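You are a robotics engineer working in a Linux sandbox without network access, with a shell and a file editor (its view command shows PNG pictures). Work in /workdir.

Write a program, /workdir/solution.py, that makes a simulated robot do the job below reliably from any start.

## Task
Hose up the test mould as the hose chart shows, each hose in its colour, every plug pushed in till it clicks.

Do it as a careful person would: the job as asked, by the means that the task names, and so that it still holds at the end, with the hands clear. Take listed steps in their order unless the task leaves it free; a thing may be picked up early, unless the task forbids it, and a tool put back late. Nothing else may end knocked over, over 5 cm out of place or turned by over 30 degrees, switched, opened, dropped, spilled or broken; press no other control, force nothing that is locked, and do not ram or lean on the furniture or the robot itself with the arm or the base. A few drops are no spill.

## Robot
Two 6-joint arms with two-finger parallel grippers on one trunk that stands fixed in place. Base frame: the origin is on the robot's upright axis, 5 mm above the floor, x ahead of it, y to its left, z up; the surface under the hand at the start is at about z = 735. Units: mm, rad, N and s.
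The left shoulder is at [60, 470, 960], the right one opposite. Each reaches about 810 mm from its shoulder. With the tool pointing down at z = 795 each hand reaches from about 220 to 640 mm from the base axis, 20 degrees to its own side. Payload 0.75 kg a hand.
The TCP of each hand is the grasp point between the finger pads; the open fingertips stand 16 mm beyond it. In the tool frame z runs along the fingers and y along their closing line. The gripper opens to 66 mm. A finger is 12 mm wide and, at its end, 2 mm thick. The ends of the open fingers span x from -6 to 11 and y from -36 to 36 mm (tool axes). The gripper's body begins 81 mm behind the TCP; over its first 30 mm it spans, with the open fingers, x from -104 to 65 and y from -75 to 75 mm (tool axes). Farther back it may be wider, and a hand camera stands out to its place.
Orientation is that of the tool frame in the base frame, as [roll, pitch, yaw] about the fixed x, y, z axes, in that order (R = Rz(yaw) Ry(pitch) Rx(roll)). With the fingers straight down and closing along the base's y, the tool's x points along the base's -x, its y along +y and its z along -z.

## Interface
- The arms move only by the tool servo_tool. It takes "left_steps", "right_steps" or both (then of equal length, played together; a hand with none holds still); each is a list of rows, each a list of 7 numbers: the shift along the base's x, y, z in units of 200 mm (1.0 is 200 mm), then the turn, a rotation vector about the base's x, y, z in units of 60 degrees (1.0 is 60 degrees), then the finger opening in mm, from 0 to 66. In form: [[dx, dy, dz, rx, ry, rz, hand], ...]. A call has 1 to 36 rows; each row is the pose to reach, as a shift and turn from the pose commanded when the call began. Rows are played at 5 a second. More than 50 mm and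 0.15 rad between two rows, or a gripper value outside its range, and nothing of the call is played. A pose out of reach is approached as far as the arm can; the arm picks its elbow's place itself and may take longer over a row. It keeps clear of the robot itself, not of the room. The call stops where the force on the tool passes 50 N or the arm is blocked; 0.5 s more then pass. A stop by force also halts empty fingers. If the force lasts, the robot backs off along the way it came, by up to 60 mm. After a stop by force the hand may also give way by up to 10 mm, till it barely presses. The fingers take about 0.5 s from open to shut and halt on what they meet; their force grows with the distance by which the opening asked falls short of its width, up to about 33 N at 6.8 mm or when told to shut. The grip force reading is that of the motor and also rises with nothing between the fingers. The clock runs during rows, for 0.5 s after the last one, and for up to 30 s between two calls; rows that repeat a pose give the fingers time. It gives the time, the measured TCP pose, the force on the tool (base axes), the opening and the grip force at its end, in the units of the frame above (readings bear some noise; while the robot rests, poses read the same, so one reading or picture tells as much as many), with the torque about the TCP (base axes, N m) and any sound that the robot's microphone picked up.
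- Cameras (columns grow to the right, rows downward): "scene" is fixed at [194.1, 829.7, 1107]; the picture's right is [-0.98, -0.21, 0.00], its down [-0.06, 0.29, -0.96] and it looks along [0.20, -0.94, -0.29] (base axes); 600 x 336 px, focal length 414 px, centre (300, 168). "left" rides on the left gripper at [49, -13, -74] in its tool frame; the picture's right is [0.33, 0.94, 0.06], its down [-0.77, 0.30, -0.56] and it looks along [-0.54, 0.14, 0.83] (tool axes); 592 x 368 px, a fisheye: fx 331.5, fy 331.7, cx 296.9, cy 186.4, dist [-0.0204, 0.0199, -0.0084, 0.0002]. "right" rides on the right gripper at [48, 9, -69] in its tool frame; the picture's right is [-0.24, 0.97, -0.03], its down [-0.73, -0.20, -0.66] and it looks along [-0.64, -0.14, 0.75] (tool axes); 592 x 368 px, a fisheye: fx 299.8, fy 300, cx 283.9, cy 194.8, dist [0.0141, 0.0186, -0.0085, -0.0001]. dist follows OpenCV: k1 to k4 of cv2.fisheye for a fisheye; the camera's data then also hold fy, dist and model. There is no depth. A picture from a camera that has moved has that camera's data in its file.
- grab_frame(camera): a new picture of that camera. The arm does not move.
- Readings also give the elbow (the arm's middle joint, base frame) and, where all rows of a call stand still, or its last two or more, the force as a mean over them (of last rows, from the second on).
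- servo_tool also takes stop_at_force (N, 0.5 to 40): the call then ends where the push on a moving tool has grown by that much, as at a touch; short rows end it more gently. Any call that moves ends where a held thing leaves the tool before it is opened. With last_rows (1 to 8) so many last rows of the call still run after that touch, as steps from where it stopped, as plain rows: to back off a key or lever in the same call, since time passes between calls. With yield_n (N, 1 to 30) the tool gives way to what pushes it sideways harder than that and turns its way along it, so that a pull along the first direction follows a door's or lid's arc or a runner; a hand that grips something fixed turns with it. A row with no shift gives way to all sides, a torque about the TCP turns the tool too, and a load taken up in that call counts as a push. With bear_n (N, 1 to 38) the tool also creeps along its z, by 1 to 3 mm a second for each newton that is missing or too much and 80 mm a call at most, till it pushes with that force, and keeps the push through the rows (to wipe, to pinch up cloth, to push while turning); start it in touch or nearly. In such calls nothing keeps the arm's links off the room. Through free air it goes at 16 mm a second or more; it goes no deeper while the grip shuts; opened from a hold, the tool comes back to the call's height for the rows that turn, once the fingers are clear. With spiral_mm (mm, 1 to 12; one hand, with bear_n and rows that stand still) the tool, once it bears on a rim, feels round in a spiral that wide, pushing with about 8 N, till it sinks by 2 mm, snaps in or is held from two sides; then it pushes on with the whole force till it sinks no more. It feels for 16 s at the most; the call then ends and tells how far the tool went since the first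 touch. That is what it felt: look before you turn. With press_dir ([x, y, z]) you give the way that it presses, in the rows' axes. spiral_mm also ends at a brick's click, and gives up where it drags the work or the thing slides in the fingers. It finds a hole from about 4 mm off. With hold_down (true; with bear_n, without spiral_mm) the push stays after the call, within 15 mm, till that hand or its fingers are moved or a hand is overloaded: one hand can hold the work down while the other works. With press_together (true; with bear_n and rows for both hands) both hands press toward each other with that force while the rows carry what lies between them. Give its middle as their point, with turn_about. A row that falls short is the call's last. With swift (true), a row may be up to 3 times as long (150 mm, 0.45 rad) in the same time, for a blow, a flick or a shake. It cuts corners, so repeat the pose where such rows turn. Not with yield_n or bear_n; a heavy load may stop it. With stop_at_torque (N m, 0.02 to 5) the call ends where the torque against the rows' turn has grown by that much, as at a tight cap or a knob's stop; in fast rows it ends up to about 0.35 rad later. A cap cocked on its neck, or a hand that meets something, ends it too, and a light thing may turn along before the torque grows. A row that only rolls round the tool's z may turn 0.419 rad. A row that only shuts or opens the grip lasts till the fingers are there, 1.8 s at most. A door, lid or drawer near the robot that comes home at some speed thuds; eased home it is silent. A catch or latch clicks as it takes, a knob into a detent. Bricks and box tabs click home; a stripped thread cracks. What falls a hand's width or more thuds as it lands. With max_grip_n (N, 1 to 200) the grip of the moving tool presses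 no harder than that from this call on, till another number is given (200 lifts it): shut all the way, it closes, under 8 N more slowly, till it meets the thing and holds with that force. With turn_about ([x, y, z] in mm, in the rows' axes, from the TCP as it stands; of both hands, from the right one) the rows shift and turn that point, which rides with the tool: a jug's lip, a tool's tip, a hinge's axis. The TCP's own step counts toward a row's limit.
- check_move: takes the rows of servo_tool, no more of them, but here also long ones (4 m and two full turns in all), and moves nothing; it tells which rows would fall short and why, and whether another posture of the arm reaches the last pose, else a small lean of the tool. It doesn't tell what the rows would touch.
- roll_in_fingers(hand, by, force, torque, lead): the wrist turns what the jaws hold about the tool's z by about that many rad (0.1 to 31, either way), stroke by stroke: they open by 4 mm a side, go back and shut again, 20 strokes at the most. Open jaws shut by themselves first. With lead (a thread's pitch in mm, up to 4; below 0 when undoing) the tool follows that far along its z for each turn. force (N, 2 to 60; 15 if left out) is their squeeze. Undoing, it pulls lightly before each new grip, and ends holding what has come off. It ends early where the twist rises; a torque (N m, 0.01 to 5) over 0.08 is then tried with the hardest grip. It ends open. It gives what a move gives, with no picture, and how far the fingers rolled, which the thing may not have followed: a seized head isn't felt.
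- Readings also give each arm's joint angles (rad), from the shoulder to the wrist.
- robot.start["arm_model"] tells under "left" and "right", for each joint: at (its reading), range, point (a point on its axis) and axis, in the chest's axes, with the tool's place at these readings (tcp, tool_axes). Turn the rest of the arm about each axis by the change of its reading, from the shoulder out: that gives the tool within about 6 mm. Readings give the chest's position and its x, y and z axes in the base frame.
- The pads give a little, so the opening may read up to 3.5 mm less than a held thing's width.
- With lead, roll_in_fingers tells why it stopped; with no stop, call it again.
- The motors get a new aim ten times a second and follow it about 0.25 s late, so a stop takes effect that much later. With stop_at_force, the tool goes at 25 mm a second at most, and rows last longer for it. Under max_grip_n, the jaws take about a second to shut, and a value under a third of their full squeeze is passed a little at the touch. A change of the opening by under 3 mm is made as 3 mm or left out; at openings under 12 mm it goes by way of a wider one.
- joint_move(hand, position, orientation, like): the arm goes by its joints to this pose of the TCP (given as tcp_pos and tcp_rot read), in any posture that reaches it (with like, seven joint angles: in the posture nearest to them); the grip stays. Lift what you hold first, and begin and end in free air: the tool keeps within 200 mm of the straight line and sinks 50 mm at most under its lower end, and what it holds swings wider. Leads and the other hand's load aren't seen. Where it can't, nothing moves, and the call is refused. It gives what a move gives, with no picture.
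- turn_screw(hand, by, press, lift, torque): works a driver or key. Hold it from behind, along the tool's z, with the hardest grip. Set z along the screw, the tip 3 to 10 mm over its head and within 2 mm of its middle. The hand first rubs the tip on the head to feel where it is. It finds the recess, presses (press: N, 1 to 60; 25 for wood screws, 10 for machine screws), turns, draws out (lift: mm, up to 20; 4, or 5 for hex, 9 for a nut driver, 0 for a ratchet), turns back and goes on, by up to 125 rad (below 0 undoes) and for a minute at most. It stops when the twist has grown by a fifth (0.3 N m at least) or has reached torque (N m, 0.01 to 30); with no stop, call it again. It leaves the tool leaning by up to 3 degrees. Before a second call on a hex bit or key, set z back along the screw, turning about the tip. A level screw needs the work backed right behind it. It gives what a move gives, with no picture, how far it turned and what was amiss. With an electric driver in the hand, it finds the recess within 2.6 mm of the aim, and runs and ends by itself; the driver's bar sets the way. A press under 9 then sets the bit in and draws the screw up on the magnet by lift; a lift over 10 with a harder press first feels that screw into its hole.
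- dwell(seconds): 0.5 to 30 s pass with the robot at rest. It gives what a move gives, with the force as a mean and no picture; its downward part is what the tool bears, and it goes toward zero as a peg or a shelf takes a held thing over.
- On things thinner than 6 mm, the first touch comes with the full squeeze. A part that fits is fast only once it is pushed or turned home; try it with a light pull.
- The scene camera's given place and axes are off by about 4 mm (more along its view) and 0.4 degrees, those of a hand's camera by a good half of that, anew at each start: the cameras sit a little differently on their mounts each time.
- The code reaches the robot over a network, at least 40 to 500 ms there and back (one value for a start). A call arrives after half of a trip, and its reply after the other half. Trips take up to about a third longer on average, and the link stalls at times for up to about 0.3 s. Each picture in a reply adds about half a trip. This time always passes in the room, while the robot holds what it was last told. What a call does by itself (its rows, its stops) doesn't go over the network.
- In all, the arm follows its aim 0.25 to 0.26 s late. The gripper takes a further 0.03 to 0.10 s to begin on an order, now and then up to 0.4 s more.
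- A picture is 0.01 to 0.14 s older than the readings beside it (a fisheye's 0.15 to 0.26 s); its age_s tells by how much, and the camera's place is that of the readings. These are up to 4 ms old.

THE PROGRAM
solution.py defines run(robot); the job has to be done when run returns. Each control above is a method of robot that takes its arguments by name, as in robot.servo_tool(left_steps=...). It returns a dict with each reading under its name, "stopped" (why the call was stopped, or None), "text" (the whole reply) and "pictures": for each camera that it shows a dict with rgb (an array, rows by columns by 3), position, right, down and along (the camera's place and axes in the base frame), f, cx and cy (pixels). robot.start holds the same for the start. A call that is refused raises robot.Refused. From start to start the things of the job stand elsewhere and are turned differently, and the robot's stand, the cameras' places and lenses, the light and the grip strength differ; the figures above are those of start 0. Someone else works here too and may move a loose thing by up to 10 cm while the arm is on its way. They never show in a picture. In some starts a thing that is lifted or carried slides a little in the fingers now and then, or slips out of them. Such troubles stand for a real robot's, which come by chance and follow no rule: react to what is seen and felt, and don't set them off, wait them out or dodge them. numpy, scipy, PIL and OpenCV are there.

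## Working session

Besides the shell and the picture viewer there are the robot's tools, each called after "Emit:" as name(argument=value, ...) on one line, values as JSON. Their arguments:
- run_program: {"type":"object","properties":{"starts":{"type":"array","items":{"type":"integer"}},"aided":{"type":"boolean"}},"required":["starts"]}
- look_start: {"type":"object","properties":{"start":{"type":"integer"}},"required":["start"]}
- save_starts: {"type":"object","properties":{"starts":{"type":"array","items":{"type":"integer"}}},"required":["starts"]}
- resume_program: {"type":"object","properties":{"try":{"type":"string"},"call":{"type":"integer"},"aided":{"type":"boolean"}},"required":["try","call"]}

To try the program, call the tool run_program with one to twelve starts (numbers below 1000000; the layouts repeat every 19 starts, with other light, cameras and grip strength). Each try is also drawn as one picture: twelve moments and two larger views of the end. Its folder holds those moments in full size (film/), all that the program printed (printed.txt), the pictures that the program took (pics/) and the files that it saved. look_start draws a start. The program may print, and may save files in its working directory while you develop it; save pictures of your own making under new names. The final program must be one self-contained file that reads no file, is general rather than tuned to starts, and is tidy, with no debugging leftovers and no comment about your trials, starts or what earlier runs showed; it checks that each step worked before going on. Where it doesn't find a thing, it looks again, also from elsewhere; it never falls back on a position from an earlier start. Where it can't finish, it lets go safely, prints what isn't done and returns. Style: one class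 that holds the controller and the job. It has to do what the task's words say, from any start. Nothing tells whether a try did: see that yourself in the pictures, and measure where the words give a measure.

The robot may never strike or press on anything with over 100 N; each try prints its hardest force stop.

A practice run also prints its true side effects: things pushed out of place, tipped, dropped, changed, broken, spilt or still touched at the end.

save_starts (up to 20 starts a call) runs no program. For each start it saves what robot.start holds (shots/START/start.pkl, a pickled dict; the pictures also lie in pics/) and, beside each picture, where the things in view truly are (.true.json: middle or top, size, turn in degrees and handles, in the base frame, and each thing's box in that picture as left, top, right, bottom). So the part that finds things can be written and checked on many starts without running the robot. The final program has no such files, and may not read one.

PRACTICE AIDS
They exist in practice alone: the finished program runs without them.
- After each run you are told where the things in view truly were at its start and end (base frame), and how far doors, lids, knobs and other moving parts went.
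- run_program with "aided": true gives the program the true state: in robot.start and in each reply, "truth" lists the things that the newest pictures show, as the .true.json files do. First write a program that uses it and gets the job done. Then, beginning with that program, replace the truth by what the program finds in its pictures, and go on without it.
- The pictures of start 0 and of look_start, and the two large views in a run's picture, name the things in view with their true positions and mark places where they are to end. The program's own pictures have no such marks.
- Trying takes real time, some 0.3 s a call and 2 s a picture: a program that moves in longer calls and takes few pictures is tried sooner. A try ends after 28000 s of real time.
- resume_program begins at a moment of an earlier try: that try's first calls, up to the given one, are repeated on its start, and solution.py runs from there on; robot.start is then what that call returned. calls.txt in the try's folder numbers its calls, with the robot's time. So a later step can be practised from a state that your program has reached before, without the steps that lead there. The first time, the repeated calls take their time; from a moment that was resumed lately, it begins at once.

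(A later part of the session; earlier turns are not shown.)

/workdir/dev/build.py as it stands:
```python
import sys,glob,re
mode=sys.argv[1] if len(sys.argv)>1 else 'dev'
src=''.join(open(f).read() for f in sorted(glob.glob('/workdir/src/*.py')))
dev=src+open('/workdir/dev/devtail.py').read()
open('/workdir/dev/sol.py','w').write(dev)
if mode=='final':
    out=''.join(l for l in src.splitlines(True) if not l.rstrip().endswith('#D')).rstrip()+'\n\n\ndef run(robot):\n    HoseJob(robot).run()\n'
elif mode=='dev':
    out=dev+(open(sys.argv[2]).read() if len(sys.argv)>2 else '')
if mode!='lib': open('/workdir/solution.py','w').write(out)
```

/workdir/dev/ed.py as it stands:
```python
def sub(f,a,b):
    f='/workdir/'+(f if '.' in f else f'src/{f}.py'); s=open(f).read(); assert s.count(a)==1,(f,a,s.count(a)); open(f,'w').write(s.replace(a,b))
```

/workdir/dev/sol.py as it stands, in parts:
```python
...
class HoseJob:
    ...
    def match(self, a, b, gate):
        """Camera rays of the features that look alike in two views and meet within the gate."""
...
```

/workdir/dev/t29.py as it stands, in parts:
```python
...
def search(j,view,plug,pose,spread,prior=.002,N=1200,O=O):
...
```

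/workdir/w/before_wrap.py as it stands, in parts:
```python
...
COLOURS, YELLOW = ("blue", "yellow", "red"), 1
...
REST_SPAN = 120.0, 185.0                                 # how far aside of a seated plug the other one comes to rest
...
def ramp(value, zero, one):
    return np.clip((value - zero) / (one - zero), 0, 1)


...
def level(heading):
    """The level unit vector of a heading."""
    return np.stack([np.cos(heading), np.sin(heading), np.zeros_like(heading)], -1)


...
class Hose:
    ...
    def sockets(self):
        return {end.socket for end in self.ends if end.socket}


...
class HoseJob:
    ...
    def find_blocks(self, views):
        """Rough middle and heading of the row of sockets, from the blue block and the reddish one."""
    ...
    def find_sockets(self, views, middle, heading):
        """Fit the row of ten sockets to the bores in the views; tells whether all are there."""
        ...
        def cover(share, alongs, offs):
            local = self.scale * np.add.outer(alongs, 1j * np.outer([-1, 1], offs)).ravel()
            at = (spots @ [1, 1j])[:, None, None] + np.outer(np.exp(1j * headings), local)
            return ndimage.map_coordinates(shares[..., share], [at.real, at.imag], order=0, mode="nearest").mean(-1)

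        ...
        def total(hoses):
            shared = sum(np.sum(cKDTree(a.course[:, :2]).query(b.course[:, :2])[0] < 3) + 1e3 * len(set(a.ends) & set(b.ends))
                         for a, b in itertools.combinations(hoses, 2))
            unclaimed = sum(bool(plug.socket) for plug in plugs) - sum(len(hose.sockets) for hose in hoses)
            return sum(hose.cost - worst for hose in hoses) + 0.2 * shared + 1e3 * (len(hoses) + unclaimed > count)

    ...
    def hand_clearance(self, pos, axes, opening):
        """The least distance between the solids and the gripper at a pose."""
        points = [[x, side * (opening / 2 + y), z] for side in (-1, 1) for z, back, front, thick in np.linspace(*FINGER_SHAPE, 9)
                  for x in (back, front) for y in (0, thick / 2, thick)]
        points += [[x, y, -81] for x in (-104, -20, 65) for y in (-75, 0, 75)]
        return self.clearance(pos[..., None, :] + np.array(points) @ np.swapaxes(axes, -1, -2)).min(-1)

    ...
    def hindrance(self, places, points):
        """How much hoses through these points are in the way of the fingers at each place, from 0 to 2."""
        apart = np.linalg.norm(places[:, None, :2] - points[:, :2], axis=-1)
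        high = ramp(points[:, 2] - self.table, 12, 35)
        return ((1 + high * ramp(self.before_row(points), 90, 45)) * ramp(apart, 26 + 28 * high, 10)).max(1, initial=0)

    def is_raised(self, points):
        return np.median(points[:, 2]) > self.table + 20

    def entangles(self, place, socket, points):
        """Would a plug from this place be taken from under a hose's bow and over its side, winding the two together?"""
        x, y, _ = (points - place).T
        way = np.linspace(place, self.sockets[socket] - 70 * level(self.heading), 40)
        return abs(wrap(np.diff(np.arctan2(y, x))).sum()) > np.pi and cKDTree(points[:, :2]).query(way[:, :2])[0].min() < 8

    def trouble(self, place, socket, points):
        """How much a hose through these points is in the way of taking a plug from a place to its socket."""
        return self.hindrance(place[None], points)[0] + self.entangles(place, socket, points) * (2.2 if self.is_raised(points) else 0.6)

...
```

```bash
cd /workdir && python3 dev/build.py final && cp solution.py w/before_wrap.py && cat > dev/wrap.py <<'EOF'
"""Break lines over the limit at a bracketed place, aligned with the opening bracket."""
import glob,re,sys
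LIM=128
def split(lines,i):
    l=lines[i]
    # bracket stack carried from earlier lines of the statement
    stack=[]; cands=[]
    for j in range(max(0,i-4),i+1):
        q=None
        for k,c in enumerate(lines[j]):
            if q:
                if c==q:q=None
                continue
            if c=='"': q=c
            elif c=='#': break
            elif c in '([{': stack.append(k+1)
            elif c in ')]}':
                if stack: stack.pop()
            elif c==' ' and j==i and stack and l[:k].strip():
                rest=l[k+1:]
                kind=0 if rest.startswith(('for ','if ')) else 1 if l[k-1]==',' else 2 if rest.startswith(('+ ','- ','and ','* ','@ ')) else None
                if kind is not None and k<=LIM and stack[-1]+len(rest)<=LIM and not re.search(r'for [\w, ]*$',l[:k]):
                    cands.append((len(stack)*3+kind+abs(k-len(l)*0.62)/60,k,stack[-1]))
    if not cands: return None
    _,k,ind=min(cands)
    return [l[:k],' '*ind+l[k+1:]]
for f in sorted(glob.glob('/workdir/src/*.py')):
    lines=open(f).read().split('\n'); out=[]
    for i,l in enumerate(lines):
        if len(l)>LIM and not l.endswith('#D'):
            r=split(lines,i); print(f[13:],*(r or ['FAIL '+l]),sep='\n')
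            out+=r or [l]
        else: out.append(l)
    if '-w' in sys.argv: open(f,'w').write('\n'.join(out))
EOF
python3 - <<'EOF'
import sys; sys.path.insert(0,'dev')
from ed import sub
sub('60_plugs','''        score = sleeve * brass * (1 - 0.4 * cover(YELLOW, [30], [9])) * (1 - 0.6 * (colour == YELLOW) * cover(YELLOW, [41], [1, 4]))
''','''        score = (sleeve * brass * (1 - 0.4 * cover(YELLOW, [30], [9]))
                 * (1 - 0.6 * (colour == YELLOW) * cover(YELLOW, [41], [1, 4])))
''')
sub('70_plan','''        return 1.5 * ramp(room, 0.3, 0.05) + 20 * ramp(room, 0.05, -0.03) + 20 * ramp(self.hand_clearance(pos, axes, opening), 5, -1)
''','''        return (1.5 * ramp(room, 0.3, 0.05) + 20 * ramp(room, 0.05, -0.03)
                + 20 * ramp(self.hand_clearance(pos, axes, opening), 5, -1))
''')
sub('70_plan','''        return self.hindrance(place[None], points)[0] + self.entangles(place, socket, points) * (2.2 if self.is_raised(points) else 0.6)
''','''        return (self.hindrance(place[None], points)[0]
                + self.entangles(place, socket, points) * (2.2 if self.is_raised(points) else 0.6))
''')
sub('70_plan','''        cost += self.hindrance(pos + shifts / 2, raised) + self.hindrance(pos + shifts, raised) + 3 * ramp(shifts @ step.plug.axis, -15, 30)
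''','''        cost += (self.hindrance(pos + shifts / 2, raised) + self.hindrance(pos + shifts, raised)
                 + 3 * ramp(shifts @ step.plug.axis, -15, 30))
''')
sub('70_plan','''        way = self.sockets[first] + np.outer(offsets, side) - np.outer(np.interp(offsets, REST_SPAN, [50, 100]), level(self.heading))
''','''        way = (self.sockets[first] + np.outer(offsets, side)
               - np.outer(np.interp(offsets, REST_SPAN, [50, 100]), level(self.heading)))
''')
sub('70_plan','''                    added[key] += self.trouble(way[-1], second, points) + snag * np.interp(pushed, [-80, -20, 20, 80], [0.5, 0, 0, 1.2])
''','''                    added[key] += (self.trouble(way[-1], second, points)
                                   + snag * np.interp(pushed, [-80, -20, 20, 80], [0.5, 0, 0, 1.2]))
''')
sub('90_job','''        return np.median(counts) > 20 and any(self.find_sockets(views, *guess) for guess in (self.find_blocks(views), row) if guess)
''','''        return (np.median(counts) > 20
                and any(self.find_sockets(views, *guess) for guess in (self.find_blocks(views), row) if guess))
''')
sub('65_hoses','''        lead = next((total(choice) for choice, pairs in zip(choices, pairings) if pairs != pairings[0]), np.inf) - total(choices[0])
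''','''        lead = (next((total(choice) for choice, pairs in zip(choices, pairings) if pairs != pairings[0]), np.inf)
                - total(choices[0]))
''')
sub('70_plan','''        off_fingers, off_nipple = np.maximum(abs(along + 2) - 8, abs(left) - 17), np.maximum(abs(along - 17) - 17, abs(left) - 7)
''','''        off_fingers, off_nipple = (np.maximum(abs(along + 2) - 8, abs(left) - 17),
                                   np.maximum(abs(along - 17) - 17, abs(left) - 7))
''')
EOF
python3 dev/wrap.py -w | grep -v '\.py$'; python3 dev/build.py final; python3 -c "
import ast
print(ast.dump(ast.parse(open('solution.py').read()))==ast.dump(ast.parse(open('w/before_wrap.py').read())))"; tail -32 solution.py
```

```text
        rows += [[x, radius * y, radius * z, 0.7 * np.copysign(z, x), y, 0.7 * z, brass]
                 for z, y, _ in level(np.radians(angles))]
    rows += [[20.8, side * y, z, 0.5, side * out, 0.5, 1] for side in (-1, 1)
             for y, z, out in ((3.2, 8, 0), (5.4, 6.6, 0.7), (7.5, 2.9, 0.7))]
            play = np.clip(self.play[hand] + [0.25, 0.25, 0.25, 0, 0, 0] * short * reversed_,
                           0.4 * JOINT_PLAY, 1.8 * JOINT_PLAY)
            pixels, weight = (cv2.resize(np.float32(a), grid.shape[1::-1])
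                              for a in (self.project(view, coarse), sharp ** favour))
        inside, outside = (self.sample(view, view["tones"],
                                       places[:, None] + (self.scale * OUTLINE[:, :3] + g * OUTLINE[:, 3:6]) @ frames)
            scores = np.mean([self.match_outline(v, plug.colour, pos + places @ axes.T, ways @ axes.T, gap) for v in views],
                             axis=0)
        return np.mean([self.sample(view, self.colours(view), sleeve[None])[..., plug.colour]
                        for view in self.sharpest(views, plug)])
        scores = np.mean([self.match_outline(v, spot.colour, places, np.tile(spot.axis, (len(places), 1)), 3) for v in views],
                         axis=0)
            cells = ((np.dstack([places / [3, 3, 8], headings / 0.12]) / coarse[..., None]).round()
                     @ [1e1, 1e4, 1e7, 1e10] + coarse).flat[order]
            for hose in self.trace(plug,
                                   [other for other in plugs if other is not plug and not (plug.socket and other.socket)]):
        points = [[x, side * (opening / 2 + y), z] for side in (-1, 1)
                  for z, back, front, thick in np.linspace(*FINGER_SHAPE, 9)
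        clear = np.minimum(self.hand_clearance(places - axes @ HOLD, axes, 30),
                           self.clearance(places + NIPPLE_END * plug.axis) - 4)
        return (3 * self.hindrance(spots, self.obstacles(step.hose, step.plug.place))
                + [4 * self.is_penned(step, spot) for spot in spots]
            hold = replace(step.plug, place=np.r_[course[n, :2], self.table + PLUG_RADIUS],
                           heading=np.arctan2(y, x) + flip, tilt=0.0)
        links = [[link for link, name in CHART.items()
                  if name == COLOURS[hose.ends[0].colour] and self.filled & set(link) == hose.sockets]
            self.lean(hand,
                      self.joints_for(hand, pos + frame @ gone + ahead, axes) + slack + self.give(hand, tip, force * ahead))
        return self.carry(hand, self.above(hand, back, at_axes),
                          self.above(hand, pos - 50 * ahead, axes), (pos - 42 * ahead, axes))
        views = [self.look_at(hand, middle + side * along * left, distance,
                              *np.radians([side * swing, pitch, side * roll]) + [heading, 0, 0])
        views += [self.look_at(hand, np.array([400, side * y, self.table]), 260, *np.radians([-20 * side, -15]))
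                  for y in (380, 190, 0)]
True
            if not step:
                continue
            hand = step.hand
            self.failures[step.socket] += 1
            tries = self.failures[step.socket]
            if step.strain > 10 or tries % 3 == 0 or (tries == 1 and self.is_penned(step, step.plug.place)):
                hand = self.drag(step)
            elif self.connect(step):
                self.filled.add(step.socket)
                self.failures[step.socket] = setbacks = 0

    def run(self):
        try:
            if any(self.find_row(attempt) for attempt in range(len(SURVEY_SHIFTS))):
                self.hose_up()
            else:
                print("The sockets weren't found.")
        except self.robot.Refused as refusal:
            print("The robot refused a move:", refusal)
        for hand in HANDS:
            if self.opening[hand] < 30:
                self.let_go(hand)
            self.withdraw(hand)
        for hand in HANDS:
            self.move(hand, self.station(hand, *STATIONS[1]))
        for link, colour in CHART.items():
            if not self.filled >= set(link):
                print(f"Not done: the {colour} hose from {link[0]} to {link[1]}.")


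def run(robot):
    HoseJob(robot).run()
```

```bash
cd /workdir && cp solution.py w/final_v1.py
```

```text
(no output)
```

Emit:
run_program(starts=[190000,190001,190002,190003,190004,190005])

```text
start 190000: the program ran to its end; ended at 1170 s after 612 calls; force stops 0; side effects: none; picture: runs/024_start190000/film.png
truly, at the start (base frame, mm): blue water hose middle [262.0, 270.0, 740.0]; blue hose plug middle [372.0, 334.0, 744.0], turned -84.0 degrees; blue hose plug middle [383.0, 230.0, 744.0], turned -85.0 degrees; blue water hose middle [350.0, 134.0, 740.0]; blue hose plug middle [461.0, 211.0, 744.0], turned -70.0 degrees; blue hose plug middle [467.0, 68.0, 744.0], turned -105.0 degrees; yellow water hose middle [322.0, -62.0, 740.0]; yellow hose plug middle [429.0, 20.0, 744.0], turned -72.0 degrees; yellow hose plug middle [446.0, -121.0, 744.0], turned -89.0 degrees; red water hose middle [254.0, -252.0, 740.0]; red hose plug middle [301.0, -140.0, 744.0], turned -46.0 degrees; red hose plug middle [360.0, -189.0, 744.0], turned -36.0 degrees; red water hose middle [367.0, -412.0, 740.0]; red hose plug middle [457.0, -320.0, 744.0], turned -74.0 degrees; red hose plug middle [497.0, -430.0, 744.0], turned -71.0 degrees
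truly, at the end (base frame, mm): blue water hose middle [382.0, 184.0, 767.0]; blue hose plug middle [493.0, 263.0, 783.0], turned -89.0 degrees; blue hose plug middle [497.0, 111.0, 783.0], turned -89.0 degrees; blue water hose middle [388.0, 102.0, 767.0]; blue hose plug middle [495.0, 204.0, 783.0], turned -88.0 degrees; blue hose plug middle [499.0, 6.0, 782.0], turned -91.0 degrees; yellow water hose middle [388.0, -18.0, 762.0]; yellow hose plug middle [498.0, 58.0, 783.0], turned -88.0 degrees; yellow hose plug middle [502.0, -100.0, 783.0], turned -90.0 degrees; red water hose middle [393.0, -148.0, 766.0]; red hose plug middle [500.0, -48.0, 782.0], turned -87.0 degrees; red hose plug middle [504.0, -246.0, 782.0], turned -90.0 degrees; red water hose middle [391.0, -232.0, 767.0]; red hose plug middle [502.0, -153.0, 783.0], turned -89.0 degrees; red hose plug middle [506.0, -306.0, 783.0], turned -89.0 degrees

start 190001: the program ran to its end; ended at 1181 s after 607 calls; force stops 0; side effects: none; picture: runs/024_start190001/film.png
truly, at the start (base frame, mm): blue water hose middle [406.0, 184.0, 754.0]; blue hose plug middle [495.0, 270.0, 757.0], turned -66.0 degrees; blue hose plug middle [525.0, 205.0, 757.0], turned -57.0 degrees; blue water hose middle [413.0, 70.0, 754.0]; blue hose plug middle [511.0, 148.0, 757.0], turned -73.0 degrees; blue hose plug middle [535.0, 74.0, 757.0], turned -66.0 degrees; yellow water hose middle [401.0, -45.0, 754.0]; yellow hose plug middle [513.0, 15.0, 757.0], turned -85.0 degrees; yellow hose plug middle [521.0, -85.0, 757.0], turned -85.0 degrees; red water hose middle [337.0, -150.0, 755.0]; red hose plug middle [439.0, -76.0, 758.0], turned -69.0 degrees; red hose plug middle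 [459.0, -161.0, 757.0], turned -73.0 degrees; red water hose middle [335.0, -297.0, 754.0]; red hose plug middle [435.0, -233.0, 757.0], turned -79.0 degrees; red hose plug middle [454.0, -287.0, 757.0], turned -64.0 degrees
truly, at the end (base frame, mm): blue water hose middle [418.0, 271.0, 776.0]; blue hose plug middle [526.0, 352.0, 796.0], turned -87.0 degrees; blue hose plug middle [534.0, 199.0, 796.0], turned -88.0 degrees; blue water hose middle [425.0, 190.0, 779.0]; blue hose plug middle [529.0, 293.0, 796.0], turned -87.0 degrees; blue hose plug middle [537.0, 95.0, 796.0], turned -89.0 degrees; yellow water hose middle [426.0, 65.0, 778.0]; yellow hose plug middle [536.0, 146.0, 796.0], turned -86.0 degrees; yellow hose plug middle [542.0, -10.0, 796.0], turned -88.0 degrees; red water hose middle [435.0, -62.0, 781.0]; red hose plug middle [540.0, 42.0, 796.0], turned -87.0 degrees; red hose plug middle [548.0, -157.0, 796.0], turned -88.0 degrees; red water hose middle [434.0, -144.0, 783.0]; red hose plug middle [544.0, -63.0, 796.0], turned -87.0 degrees; red hose plug middle [551.0, -216.0, 797.0], turned -87.0 degrees

start 190002: the program ran to its end; ended at 1209 s after 586 calls; force stops 0; side effects: none; picture: runs/024_start190002/film.png
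truly, at the start (base frame, mm): blue water hose middle [263.0, 352.0, 754.0]; blue hose plug middle [385.0, 414.0, 758.0], turned -87.0 degrees; blue hose plug middle [371.0, 267.0, 758.0], turned -104.0 degrees; blue water hose middle [310.0, 148.0, 754.0]; blue hose plug middle [386.0, 245.0, 758.0], turned -62.0 degrees; blue hose plug middle [433.0, 172.0, 758.0], turned -56.0 degrees; yellow water hose middle [337.0, -5.0, 754.0]; yellow hose plug middle [425.0, 95.0, 758.0], turned -64.0 degrees; yellow hose plug middle [467.0, -22.0, 758.0], turned -73.0 degrees; red water hose middle [352.0, -223.0, 760.0]; red hose plug middle [428.0, -124.0, 758.0], turned -60.0 degrees; red hose plug middle [478.0, -211.0, 758.0], turned -60.0 degrees; red water hose middle [261.0, -271.0, 754.0]; red hose plug middle [379.0, -228.0, 758.0], turned -90.0 degrees; red hose plug middle [377.0, -301.0, 758.0], turned -82.0 degrees
truly, at the end (base frame, mm): blue water hose middle [349.0, 189.0, 779.0]; blue hose plug middle [473.0, 134.0, 797.0], turned -80.0 degrees; blue water hose middle [367.0, 107.0, 780.0]; blue hose plug middle [491.0, 30.0, 797.0], turned -81.0 degrees; yellow water hose middle [385.0, -16.0, 780.0]; yellow hose plug middle [482.0, 82.0, 797.0], turned -80.0 degrees; yellow hose plug middle [509.0, -75.0, 797.0], turned -81.0 degrees; red water hose middle [409.0, -138.0, 791.0]; red hose plug middle [500.0, -23.0, 797.0], turned -79.0 degrees; red hose plug middle [534.0, -218.0, 797.0], turned -81.0 degrees; red water hose middle [419.0, -221.0, 781.0]; red hose plug middle [518.0, -127.0, 797.0], turned -80.0 degrees; red hose plug middle [543.0, -277.0, 797.0], turned -81.0 degrees; hose chart middle [770.0, 104.0, 883.0], turned -80.0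 degrees

start 190003: the program ran to its end; ended at 1079 s after 552 calls; force stops 0; side effects: none; picture: runs/024_start190003/film.png
truly, at the start (base frame, mm): blue water hose middle [434.0, 180.0, 756.0]; blue hose plug middle [549.0, 219.0, 757.0], turned -90.0 degrees; blue hose plug middle [551.0, 119.0, 757.0], turned -90.0 degrees; blue water hose middle [311.0, 162.0, 756.0]; blue hose plug middle [439.0, 163.0, 757.0], turned -111.0 degrees; blue hose plug middle [396.0, 66.0, 758.0], turned -117.0 degrees; yellow water hose middle [355.0, 91.0, 754.0]; yellow hose plug middle [481.0, 108.0, 757.0], turned -105.0 degrees; yellow hose plug middle [455.0, 12.0, 757.0], turned -105.0 degrees; red water hose middle [381.0, -106.0, 754.0]; red hose plug middle [506.0, -84.0, 757.0], turned -103.0 degrees; red hose plug middle [483.0, -182.0, 757.0], turned -103.0 degrees; red water hose middle [363.0, -388.0, 754.0]; red hose plug middle [470.0, -318.0, 757.0], turned -82.0 degrees; red hose plug middle [486.0, -422.0, 757.0], turned -80.0 degrees
truly, at the end (base frame, mm): blue water hose middle [452.0, 180.0, 782.0]; blue hose plug middle [570.0, 239.0, 796.0], turned -94.0 degrees; blue hose plug middle [558.0, 87.0, 797.0], turned -96.0 degrees; blue water hose middle [448.0, 90.0, 781.0]; blue hose plug middle [565.0, 180.0, 797.0], turned -93.0 degrees; blue hose plug middle [550.0, -18.0, 797.0], turned -95.0 degrees; yellow water hose middle [435.0, -38.0, 776.0]; yellow hose plug middle [553.0, 34.0, 796.0], turned -97.0 degrees; yellow hose plug middle [541.0, -123.0, 796.0], turned -96.0 degrees; red water hose middle [428.0, -162.0, 779.0]; red hose plug middle [544.0, -71.0, 796.0], turned -93.0 degrees; red hose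 plug middle [529.0, -269.0, 796.0], turned -95.0 degrees; red water hose middle [418.0, -241.0, 781.0]; red hose plug middle [537.0, -176.0, 796.0], turned -94.0 degrees; red hose plug middle [524.0, -328.0, 797.0], turned -95.0 degrees

start 190004: the program ran to its end; ended at 1222 s after 573 calls; force stops 0; side effects: none; picture: runs/024_start190004/film.png
truly, at the start (base frame, mm): blue water hose middle [351.0, 413.0, 739.0]; blue hose plug middle [475.0, 400.0, 743.0], turned -121.0 degrees; blue hose plug middle [426.0, 302.0, 743.0], turned -129.0 degrees; blue water hose middle [368.0, 97.0, 739.0]; blue hose plug middle [465.0, 190.0, 743.0], turned -68.0 degrees; blue hose plug middle [490.0, 86.0, 743.0], turned -67.0 degrees; yellow water hose middle [377.0, 43.0, 745.0]; yellow hose plug middle [461.0, -42.0, 744.0], turned -158.0 degrees; yellow hose plug middle [413.0, -74.0, 743.0], turned -143.0 degrees; red water hose middle [341.0, -157.0, 739.0]; red hose plug middle [458.0, -106.0, 743.0], turned -90.0 degrees; red hose plug middle [459.0, -206.0, 743.0], turned -90.0 degrees; red water hose middle [343.0, -308.0, 739.0]; red hose plug middle [465.0, -246.0, 743.0], turned -90.0 degrees; red hose plug middle [451.0, -395.0, 743.0], turned -104.0 degrees
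truly, at the end (base frame, mm): blue water hose middle [406.0, 102.0, 766.0]; blue hose plug middle [519.0, 199.0, 783.0], turned -92.0 degrees; blue hose plug middle [513.0, 2.0, 783.0], turned -94.0 degrees; blue water hose middle [405.0, 186.0, 765.0]; blue hose plug middle [520.0, 259.0, 783.0], turned -91.0 degrees; blue hose plug middle [517.0, 109.0, 783.0], turned -92.0 degrees; yellow water hose middle [401.0, -20.0, 759.0]; yellow hose plug middle [511.0, -106.0, 783.0], turned -92.0 degrees; red water hose middle [400.0, -149.0, 767.0]; red hose plug middle [512.0, -53.0, 783.0], turned -90.0 degrees; red hose plug middle [507.0, -251.0, 784.0], turned -92.0 degrees; red water hose middle [393.0, -233.0, 768.0]; red hose plug middle [509.0, -161.0, 783.0], turned -91.0 degrees; red hose plug middle [505.0, -311.0, 783.0], turned -92.0 degrees

start 190005: the program ran to its end; ended at 1108 s after 581 calls; force stops 0; side effects: none; picture: runs/024_start190005/film.png
truly, at the start (base frame, mm): blue water hose middle [415.0, 283.0, 743.0]; blue hose plug middle [504.0, 389.0, 746.0], turned -62.0 degrees; blue hose plug middle [542.0, 251.0, 746.0], turned -77.0 degrees; blue water hose middle [375.0, 37.0, 742.0]; blue hose plug middle [478.0, 107.0, 746.0], turned -77.0 degrees; blue hose plug middle [500.0, 10.0, 746.0], turned -77.0 degrees; yellow water hose middle [322.0, -120.0, 743.0]; yellow hose plug middle [395.0, -21.0, 746.0], turned -65.0 degrees; yellow hose plug middle [446.0, -99.0, 746.0], turned -56.0 degrees; red water hose middle [296.0, -245.0, 743.0]; red hose plug middle [404.0, -181.0, 746.0], turned -81.0 degrees; red hose plug middle [413.0, -261.0, 746.0], turned -70.0 degrees; red water hose middle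 [290.0, -380.0, 743.0]; red hose plug middle [404.0, -322.0, 746.0], turned -89.0 degrees; red hose plug middle [407.0, -423.0, 746.0], turned -81.0 degrees
truly, at the end (base frame, mm): blue water hose middle [408.0, 50.0, 768.0]; blue hose plug middle [520.0, 146.0, 783.0], turned -92.0 degrees; blue hose plug middle [511.0, -55.0, 783.0], turned -94.0 degrees; blue water hose middle [407.0, 131.0, 768.0]; blue hose plug middle [521.0, 202.0, 783.0], turned -91.0 degrees; blue hose plug middle [515.0, 45.0, 783.0], turned -93.0 degrees; yellow water hose middle [398.0, -76.0, 763.0]; yellow hose plug middle [513.0, -6.0, 783.0], turned -92.0 degrees; yellow hose plug middle [506.0, -155.0, 783.0], turned -93.0 degrees; red water hose middle [396.0, -201.0, 769.0]; red hose plug middle [509.0, -106.0, 783.0], turned -92.0 degrees; red hose plug middle [500.0, -307.0, 783.0], turned -93.0 degrees; red water hose middle [389.0, -278.0, 771.0]; red hose plug middle [504.0, -205.0, 783.0], turned -93.0 degrees; red hose plug middle [497.0, -363.0, 783.0], turned -93.0 degrees
```

```bash
cd /workdir && cat > dev/endpics.py <<'EOF'
"""endpics.py RUN [RUN..]: the last survey's ten pictures -> w/a.png"""
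import sys,glob,cv2,numpy as np,re,os
rows=[]
for r in sys.argv[1:]:
    r,*sel=r.split(':')
    fs=sorted(glob.glob(f'/workdir/runs/{r}/pics/*.png')+glob.glob(f'/workdir/runs/{r}/pics/*.jpg'),key=lambda f:int(re.match(r'\d+',os.path.basename(f))[0]))[-10:]
    L=[f for f in fs if 'left' in os.path.basename(f)][::-1]; R=[f for f in fs if 'right' in os.path.basename(f)]
    fs=L+R
    for k in (map(int,sel[0]) if sel else (1,3,4,5,6,8)):
        im=cv2.imread(fs[k])[::-1,::-1].copy(); cv2.putText(im,r[-6:]+' '+os.path.basename(fs[k]),(5,360),0,.6,(255,255,255),2); rows.append(im)
while len(rows)%3: rows.append(np.zeros_like(rows[0]))
cv2.imwrite('/workdir/w/a.png',np.vstack([np.hstack(rows[i:i+3]) for i in range(0,len(rows),3)]))
EOF
ls runs/024_start190002/pics | tail -4; cat runs/024_*/printed.txt; python3 dev/endpics.py 024_start190002:123 024_start190004:345
```

```text
636_left.json
636_left.png
638_left.json
638_left.png
```

View /workdir/w/a.png

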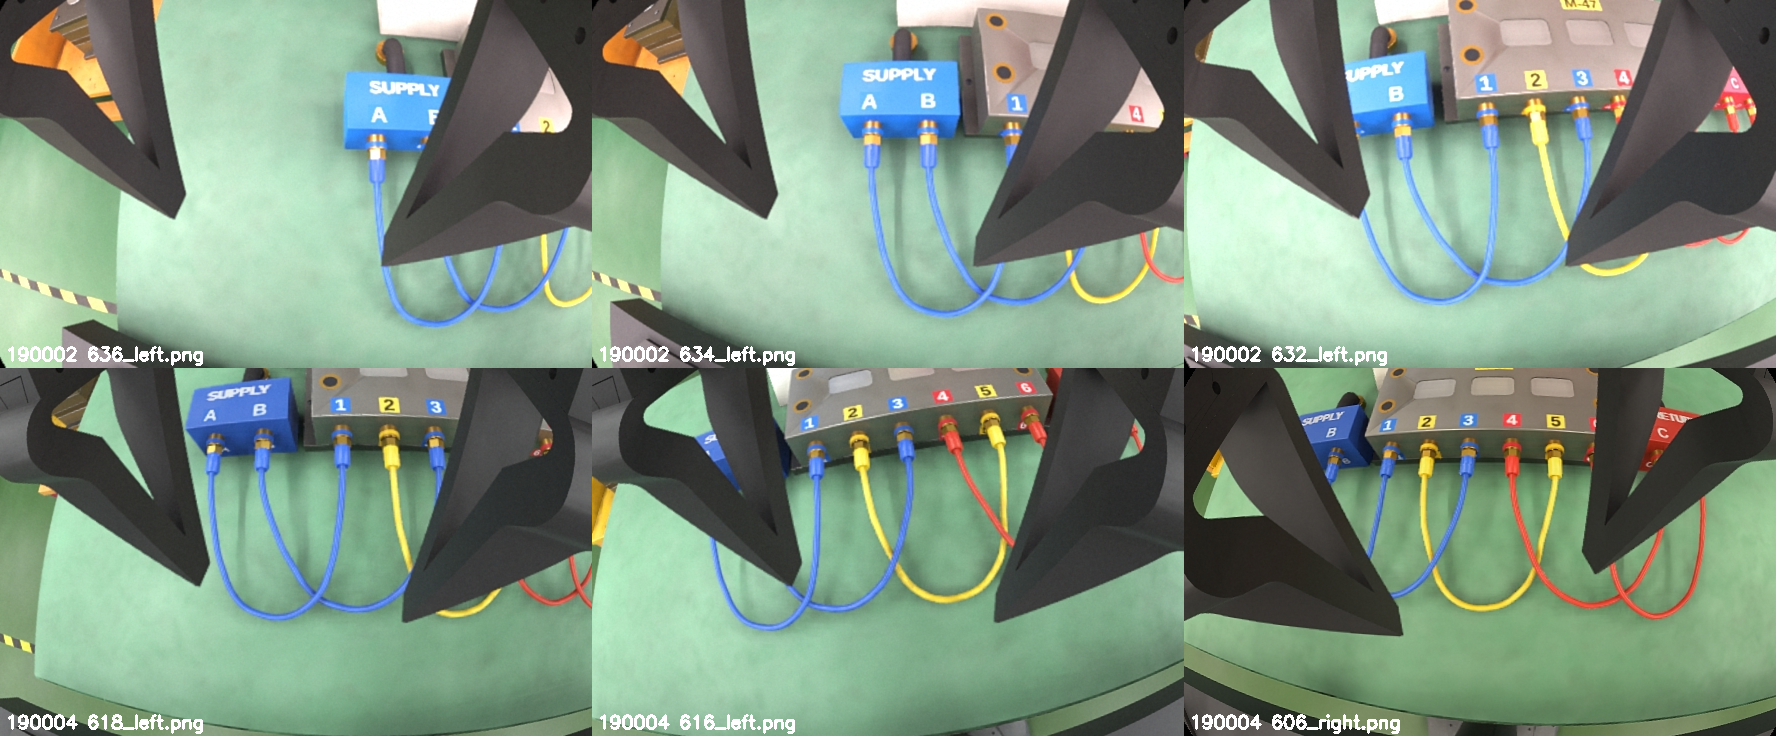

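Emit:
run_program(starts=[190006,190007,190008,190009,190010,190011])

```text
start 190006: the program ran to its end; ended at 1627 s after 755 calls; force stops 0; side effects: none; picture: runs/025_start190006/film.png
truly, at the start (base frame, mm): blue water hose middle [369.0, 288.0, 752.0]; blue hose plug middle [488.0, 306.0, 755.0], turned -104.0 degrees; blue hose plug middle [475.0, 218.0, 755.0], turned -109.0 degrees; blue water hose middle [372.0, 115.0, 752.0]; blue hose plug middle [492.0, 173.0, 755.0], turned -91.0 degrees; blue hose plug middle [478.0, 29.0, 755.0], turned -105.0 degrees; yellow water hose middle [397.0, -37.0, 755.0]; yellow hose plug middle [522.0, -36.0, 756.0], turned -115.0 degrees; yellow hose plug middle [481.0, -126.0, 755.0], turned -115.0 degrees; red water hose middle [274.0, -64.0, 752.0]; red hose plug middle [412.0, -64.0, 755.0], turned -110.0 degrees; red hose plug middle [333.0, -180.0, 755.0], turned -127.0 degrees; red water hose middle [430.0, -432.0, 752.0]; red hose plug middle [466.0, -306.0, 755.0], turned -48.0 degrees; red hose plug middle [555.0, -396.0, 755.0], turned -45.0 degrees
truly, at the end (base frame, mm): blue water hose middle [426.0, 116.0, 776.0]; blue water hose middle [435.0, 38.0, 776.0]; blue hose plug middle [536.0, 147.0, 792.0], turned -86.0 degrees; blue hose plug middle [548.0, -55.0, 792.0], turned -88.0 degrees; yellow water hose middle [439.0, -90.0, 778.0]; yellow hose plug middle [545.0, -6.0, 792.0], turned -87.0 degrees; yellow hose plug middle [553.0, -154.0, 792.0], turned -87.0 degrees; red water hose middle [449.0, -212.0, 778.0]; red hose plug middle [551.0, -105.0, 792.0], turned -86.0 degrees; red hose plug middle [562.0, -307.0, 792.0], turned -87.0 degrees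; red water hose middle [450.0, -291.0, 773.0]; red hose plug middle [555.0, -204.0, 792.0], turned -87.0 degrees; red hose plug middle [565.0, -362.0, 792.0], turned -87.0 degrees

start 190007: the program ran to its end; ended at 1437 s after 612 calls; force stops 0; side effects: none; picture: runs/025_start190007/film.png
truly, at the start (base frame, mm): blue water hose middle [286.0, 359.0, 747.0]; blue hose plug middle [307.0, 497.0, 745.0], turned -31.0 degrees; blue hose plug middle [418.0, 389.0, 746.0], turned -51.0 degrees; blue water hose middle [291.0, 312.0, 741.0]; blue hose plug middle [415.0, 336.0, 745.0], turned -103.0 degrees; blue hose plug middle [394.0, 238.0, 745.0], turned -102.0 degrees; yellow water hose middle [377.0, 66.0, 743.0]; yellow hose plug middle [450.0, 167.0, 745.0], turned -61.0 degrees; yellow hose plug middle [503.0, 82.0, 745.0], turned -60.0 degrees; red water hose middle [335.0, -13.0, 742.0]; red hose plug middle [456.0, 31.0, 746.0], turned -94.0 degrees; red hose plug middle [445.0, -78.0, 745.0], turned -96.0 degrees; red water hose middle [330.0, -238.0, 741.0]; red hose plug middle [384.0, -126.0, 745.0], turned -50.0 degrees; red hose plug middle [450.0, -196.0, 745.0], turned -48.0 degrees
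truly, at the end (base frame, mm): blue water hose middle [368.0, 319.0, 767.0]; blue hose plug middle [471.0, 410.0, 782.0], turned -84.0 degrees; blue water hose middle [380.0, 242.0, 768.0]; blue hose plug middle [477.0, 353.0, 782.0], turned -82.0 degrees; blue hose plug middle [498.0, 154.0, 782.0], turned -85.0 degrees; yellow water hose middle [390.0, 116.0, 764.0]; yellow hose plug middle [510.0, 53.0, 782.0], turned -85.0 degrees; red water hose middle [409.0, -10.0, 762.0]; red hose plug middle [504.0, 102.0, 782.0], turned -83.0 degrees; red hose plug middle [527.0, -97.0, 782.0], turned -84.0 degrees; red water hose middle [413.0, -86.0, 768.0]; red hose plug middle [516.0, 2.0, 782.0], turned -83.0 degrees; red hose plug middle [533.0, -153.0, 783.0], turned -84.0 degrees

start 190008: the program ran to its end; ended at 1965 s after 946 calls; force stops 0; side effects: none; picture: runs/025_start190008/film.png
truly, at the start (base frame, mm): blue water hose middle [338.0, 326.0, 745.0]; blue hose plug middle [429.0, 250.0, 745.0], turned -152.0 degrees; blue hose plug middle [381.0, 219.0, 745.0], turned -137.0 degrees; blue water hose middle [406.0, 247.0, 741.0]; blue hose plug middle [524.0, 279.0, 744.0], turned -99.0 degrees; blue hose plug middle [514.0, 183.0, 744.0], turned -99.0 degrees; yellow water hose middle [431.0, 116.0, 741.0]; yellow hose plug middle [528.0, 16.0, 744.0], turned -160.0 degrees; yellow hose plug middle [368.0, -6.0, 744.0], turned 177.0 degrees; red water hose middle [296.0, -213.0, 741.0]; red hose plug middle [386.0, -130.0, 744.0], turned -73.0 degrees; red hose plug middle [425.0, -233.0, 744.0], turned -77.0 degrees; red water hose middle [405.0, -384.0, 741.0]; red hose plug middle [525.0, -350.0, 744.0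], turned -94.0 degrees; red hose plug middle [513.0, -429.0, 744.0], turned -87.0 degrees
truly, at the end (base frame, mm): blue water hose middle [449.0, 211.0, 765.0]; blue hose plug middle [545.0, 112.0, 779.0], turned -100.0 degrees; blue water hose middle [442.0, 138.0, 763.0]; blue hose plug middle [531.0, 21.0, 779.0], turned -100.0 degrees; yellow water hose middle [418.0, 16.0, 758.0]; yellow hose plug middle [538.0, 66.0, 779.0], turned -98.0 degrees; yellow hose plug middle [516.0, -71.0, 778.0], turned -99.0 degrees; red water hose middle [404.0, -110.0, 761.0]; red hose plug middle [523.0, -26.0, 779.0], turned -97.0 degrees; red hose plug middle [492.0, -228.0, 779.0], turned -100.0 degrees; red water hose middle [390.0, -177.0, 763.0]; red hose plug middle [509.0, -117.0, 779.0], turned -98.0 degrees; red hose plug middle [484.0, -280.0, 779.0], turned -101.0 degrees

start 190009: the program ran to its end; ended at 1226 s after 647 calls; force stops 0; side effects: none; picture: runs/025_start190009/film.png
truly, at the start (base frame, mm): blue water hose middle [312.0, 287.0, 751.0]; blue hose plug middle [425.0, 254.0, 755.0], turned -127.0 degrees; blue hose plug middle [405.0, 221.0, 755.0], turned -103.0 degrees; blue water hose middle [401.0, 237.0, 756.0]; blue hose plug middle [516.0, 260.0, 755.0], turned -97.0 degrees; blue hose plug middle [503.0, 161.0, 755.0], turned -96.0 degrees; yellow water hose middle [352.0, 13.0, 751.0]; yellow hose plug middle [459.0, 88.0, 755.0], turned -73.0 degrees; yellow hose plug middle [472.0, -26.0, 755.0], turned -85.0 degrees; red water hose middle [282.0, -245.0, 751.0]; red hose plug middle [330.0, -113.0, 755.0], turned -44.0 degrees; red hose plug middle [422.0, -254.0, 755.0], turned -69.0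 degrees; red water hose middle [357.0, -391.0, 751.0]; red hose plug middle [490.0, -344.0, 755.0], turned -95.0 degrees; red hose plug middle [437.0, -506.0, 755.0], turned -121.0 degrees; hose chart middle [769.0, -155.0, 873.0], turned -93.0 degrees
truly, at the end (base frame, mm): blue water hose middle [421.0, 127.0, 781.0]; blue hose plug middle [543.0, 211.0, 791.0], turned -98.0 degrees; blue hose plug middle [512.0, 11.0, 792.0], turned -99.0 degrees; blue water hose middle [433.0, 214.0, 778.0]; blue hose plug middle [527.0, 109.0, 791.0], turned -99.0 degrees; yellow water hose middle [398.0, 4.0, 772.0]; yellow hose plug middle [519.0, 60.0, 791.0], turned -98.0 degrees; yellow hose plug middle [497.0, -87.0, 791.0], turned -99.0 degrees; red water hose middle [384.0, -120.0, 775.0]; red hose plug middle [505.0, -38.0, 791.0], turned -97.0 degrees; red hose plug middle [474.0, -238.0, 791.0], turned -99.0 degrees; red water hose middle [368.0, -197.0, 775.0]; red hose plug middle [490.0, -136.0, 792.0], turned -98.0 degrees; red hose plug middle [466.0, -293.0, 791.0], turned -99.0 degrees

start 190010: the program ran to its end; ended at 1147 s after 598 calls; force stops 0; side effects: none; picture: runs/025_start190010/film.png
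truly, at the start (base frame, mm): blue water hose middle [332.0, 234.0, 751.0]; blue hose plug middle [456.0, 251.0, 754.0], turned -106.0 degrees; blue hose plug middle [433.0, 168.0, 754.0], turned -98.0 degrees; blue water hose middle [354.0, -20.0, 753.0]; blue hose plug middle [445.0, 68.0, 754.0], turned -68.0 degrees; blue hose plug middle [479.0, -22.0, 755.0], turned -68.0 degrees; yellow water hose middle [349.0, -72.0, 763.0]; yellow hose plug middle [481.0, -72.0, 756.0], turned -114.0 degrees; yellow hose plug middle [416.0, -189.0, 755.0], turned -127.0 degrees; red water hose middle [344.0, -131.0, 754.0]; red hose plug middle [464.0, -159.0, 755.0], turned -128.0 degrees; red hose plug middle [409.0, -242.0, 754.0], turned -128.0 degrees; red water hose middle [310.0, -484.0, 751.0]; red hose plug middle [415.0, -400.0, 754.0], turned -76.0 degrees; red hose plug middle [432.0, -551.0, 754.0], turned -98.0 degrees
truly, at the end (base frame, mm): blue water hose middle [432.0, 93.0, 777.0]; blue hose plug middle [558.0, 146.0, 792.0], turned -102.0 degrees; blue hose plug middle [525.0, -7.0, 792.0], turned -103.0 degrees; blue water hose middle [420.0, 15.0, 775.0]; blue hose plug middle [547.0, 90.0, 792.0], turned -101.0 degrees; blue hose plug middle [504.0, -106.0, 792.0], turned -102.0 degrees; yellow water hose middle [388.0, -106.0, 778.0]; yellow hose plug middle [515.0, -57.0, 792.0], turned -101.0 degrees; yellow hose plug middle [482.0, -204.0, 792.0], turned -103.0 degrees; red water hose middle [366.0, -231.0, 774.0]; red hose plug middle [493.0, -155.0, 792.0], turned -102.0 degrees; red hose plug middle [450.0, -351.0, 792.0], turned -104.0 degrees; red water hose middle [344.0, -307.0, 778.0]; red hose plug middle [471.0, -254.0, 792.0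], turned -102.0 degrees; red hose plug middle [437.0, -407.0, 792.0], turned -103.0 degrees

start 190011: the program ran to its end; ended at 1187 s after 630 calls; force stops 0; side effects: none; picture: runs/025_start190011/film.png
truly, at the start (base frame, mm): blue water hose middle [462.0, 336.0, 739.0]; blue hose plug middle [577.0, 332.0, 742.0], turned -114.0 degrees; blue hose plug middle [569.0, 292.0, 742.0], turned -91.0 degrees; blue water hose middle [268.0, 51.0, 739.0]; blue hose plug middle [390.0, 37.0, 742.0], turned -121.0 degrees; blue hose plug middle [349.0, -44.0, 742.0], turned -117.0 degrees; yellow water hose middle [357.0, -137.0, 742.0]; yellow hose plug middle [438.0, -46.0, 743.0], turned -68.0 degrees; yellow hose plug middle [481.0, -135.0, 742.0], turned -67.0 degrees; red water hose middle [283.0, -255.0, 742.0]; red hose plug middle [375.0, -166.0, 742.0], turned -65.0 degrees; red hose plug middle [408.0, -266.0, 743.0], turned -70.0 degrees; red water hose middle [349.0, -304.0, 740.0]; red hose plug middle [460.0, -233.0, 742.0], turned -81.0 degrees; red hose plug middle [464.0, -376.0, 742.0], turned -103.0 degrees
truly, at the end (base frame, mm): blue water hose middle [428.0, 128.0, 763.0]; blue hose plug middle [540.0, 209.0, 777.0], turned -92.0 degrees; blue hose plug middle [538.0, 47.0, 777.0], turned -92.0 degrees; blue water hose middle [431.0, 54.0, 765.0]; blue hose plug middle [540.0, 155.0, 778.0], turned -89.0 degrees; blue hose plug middle [537.0, -49.0, 778.0], turned -91.0 degrees; yellow water hose middle [427.0, -71.0, 758.0]; yellow hose plug middle [538.0, -1.0, 777.0], turned -89.0 degrees; yellow hose plug middle [535.0, -145.0, 777.0], turned -91.0 degrees; red water hose middle [429.0, -197.0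, 764.0]; red hose plug middle [537.0, -97.0, 778.0], turned -91.0 degrees; red hose plug middle [534.0, -301.0, 778.0], turned -91.0 degrees; red water hose middle [424.0, -273.0, 759.0]; red hose plug middle [535.0, -193.0, 777.0], turned -90.0 degrees; red hose plug middle [534.0, -354.0, 778.0], turned -92.0 degrees
```

```bash
cd /workdir; cat runs/025_*/printed.txt; python3 dev/endpics.py 025_start190006:34 025_start190007:123 025_start190008:23 025_start190009:23; cut -d' ' -f4- runs/02[45]_*/calls.txt | sort | uniq -c
```

```text
   2150 grab_frame
   5549 servo_tool
```

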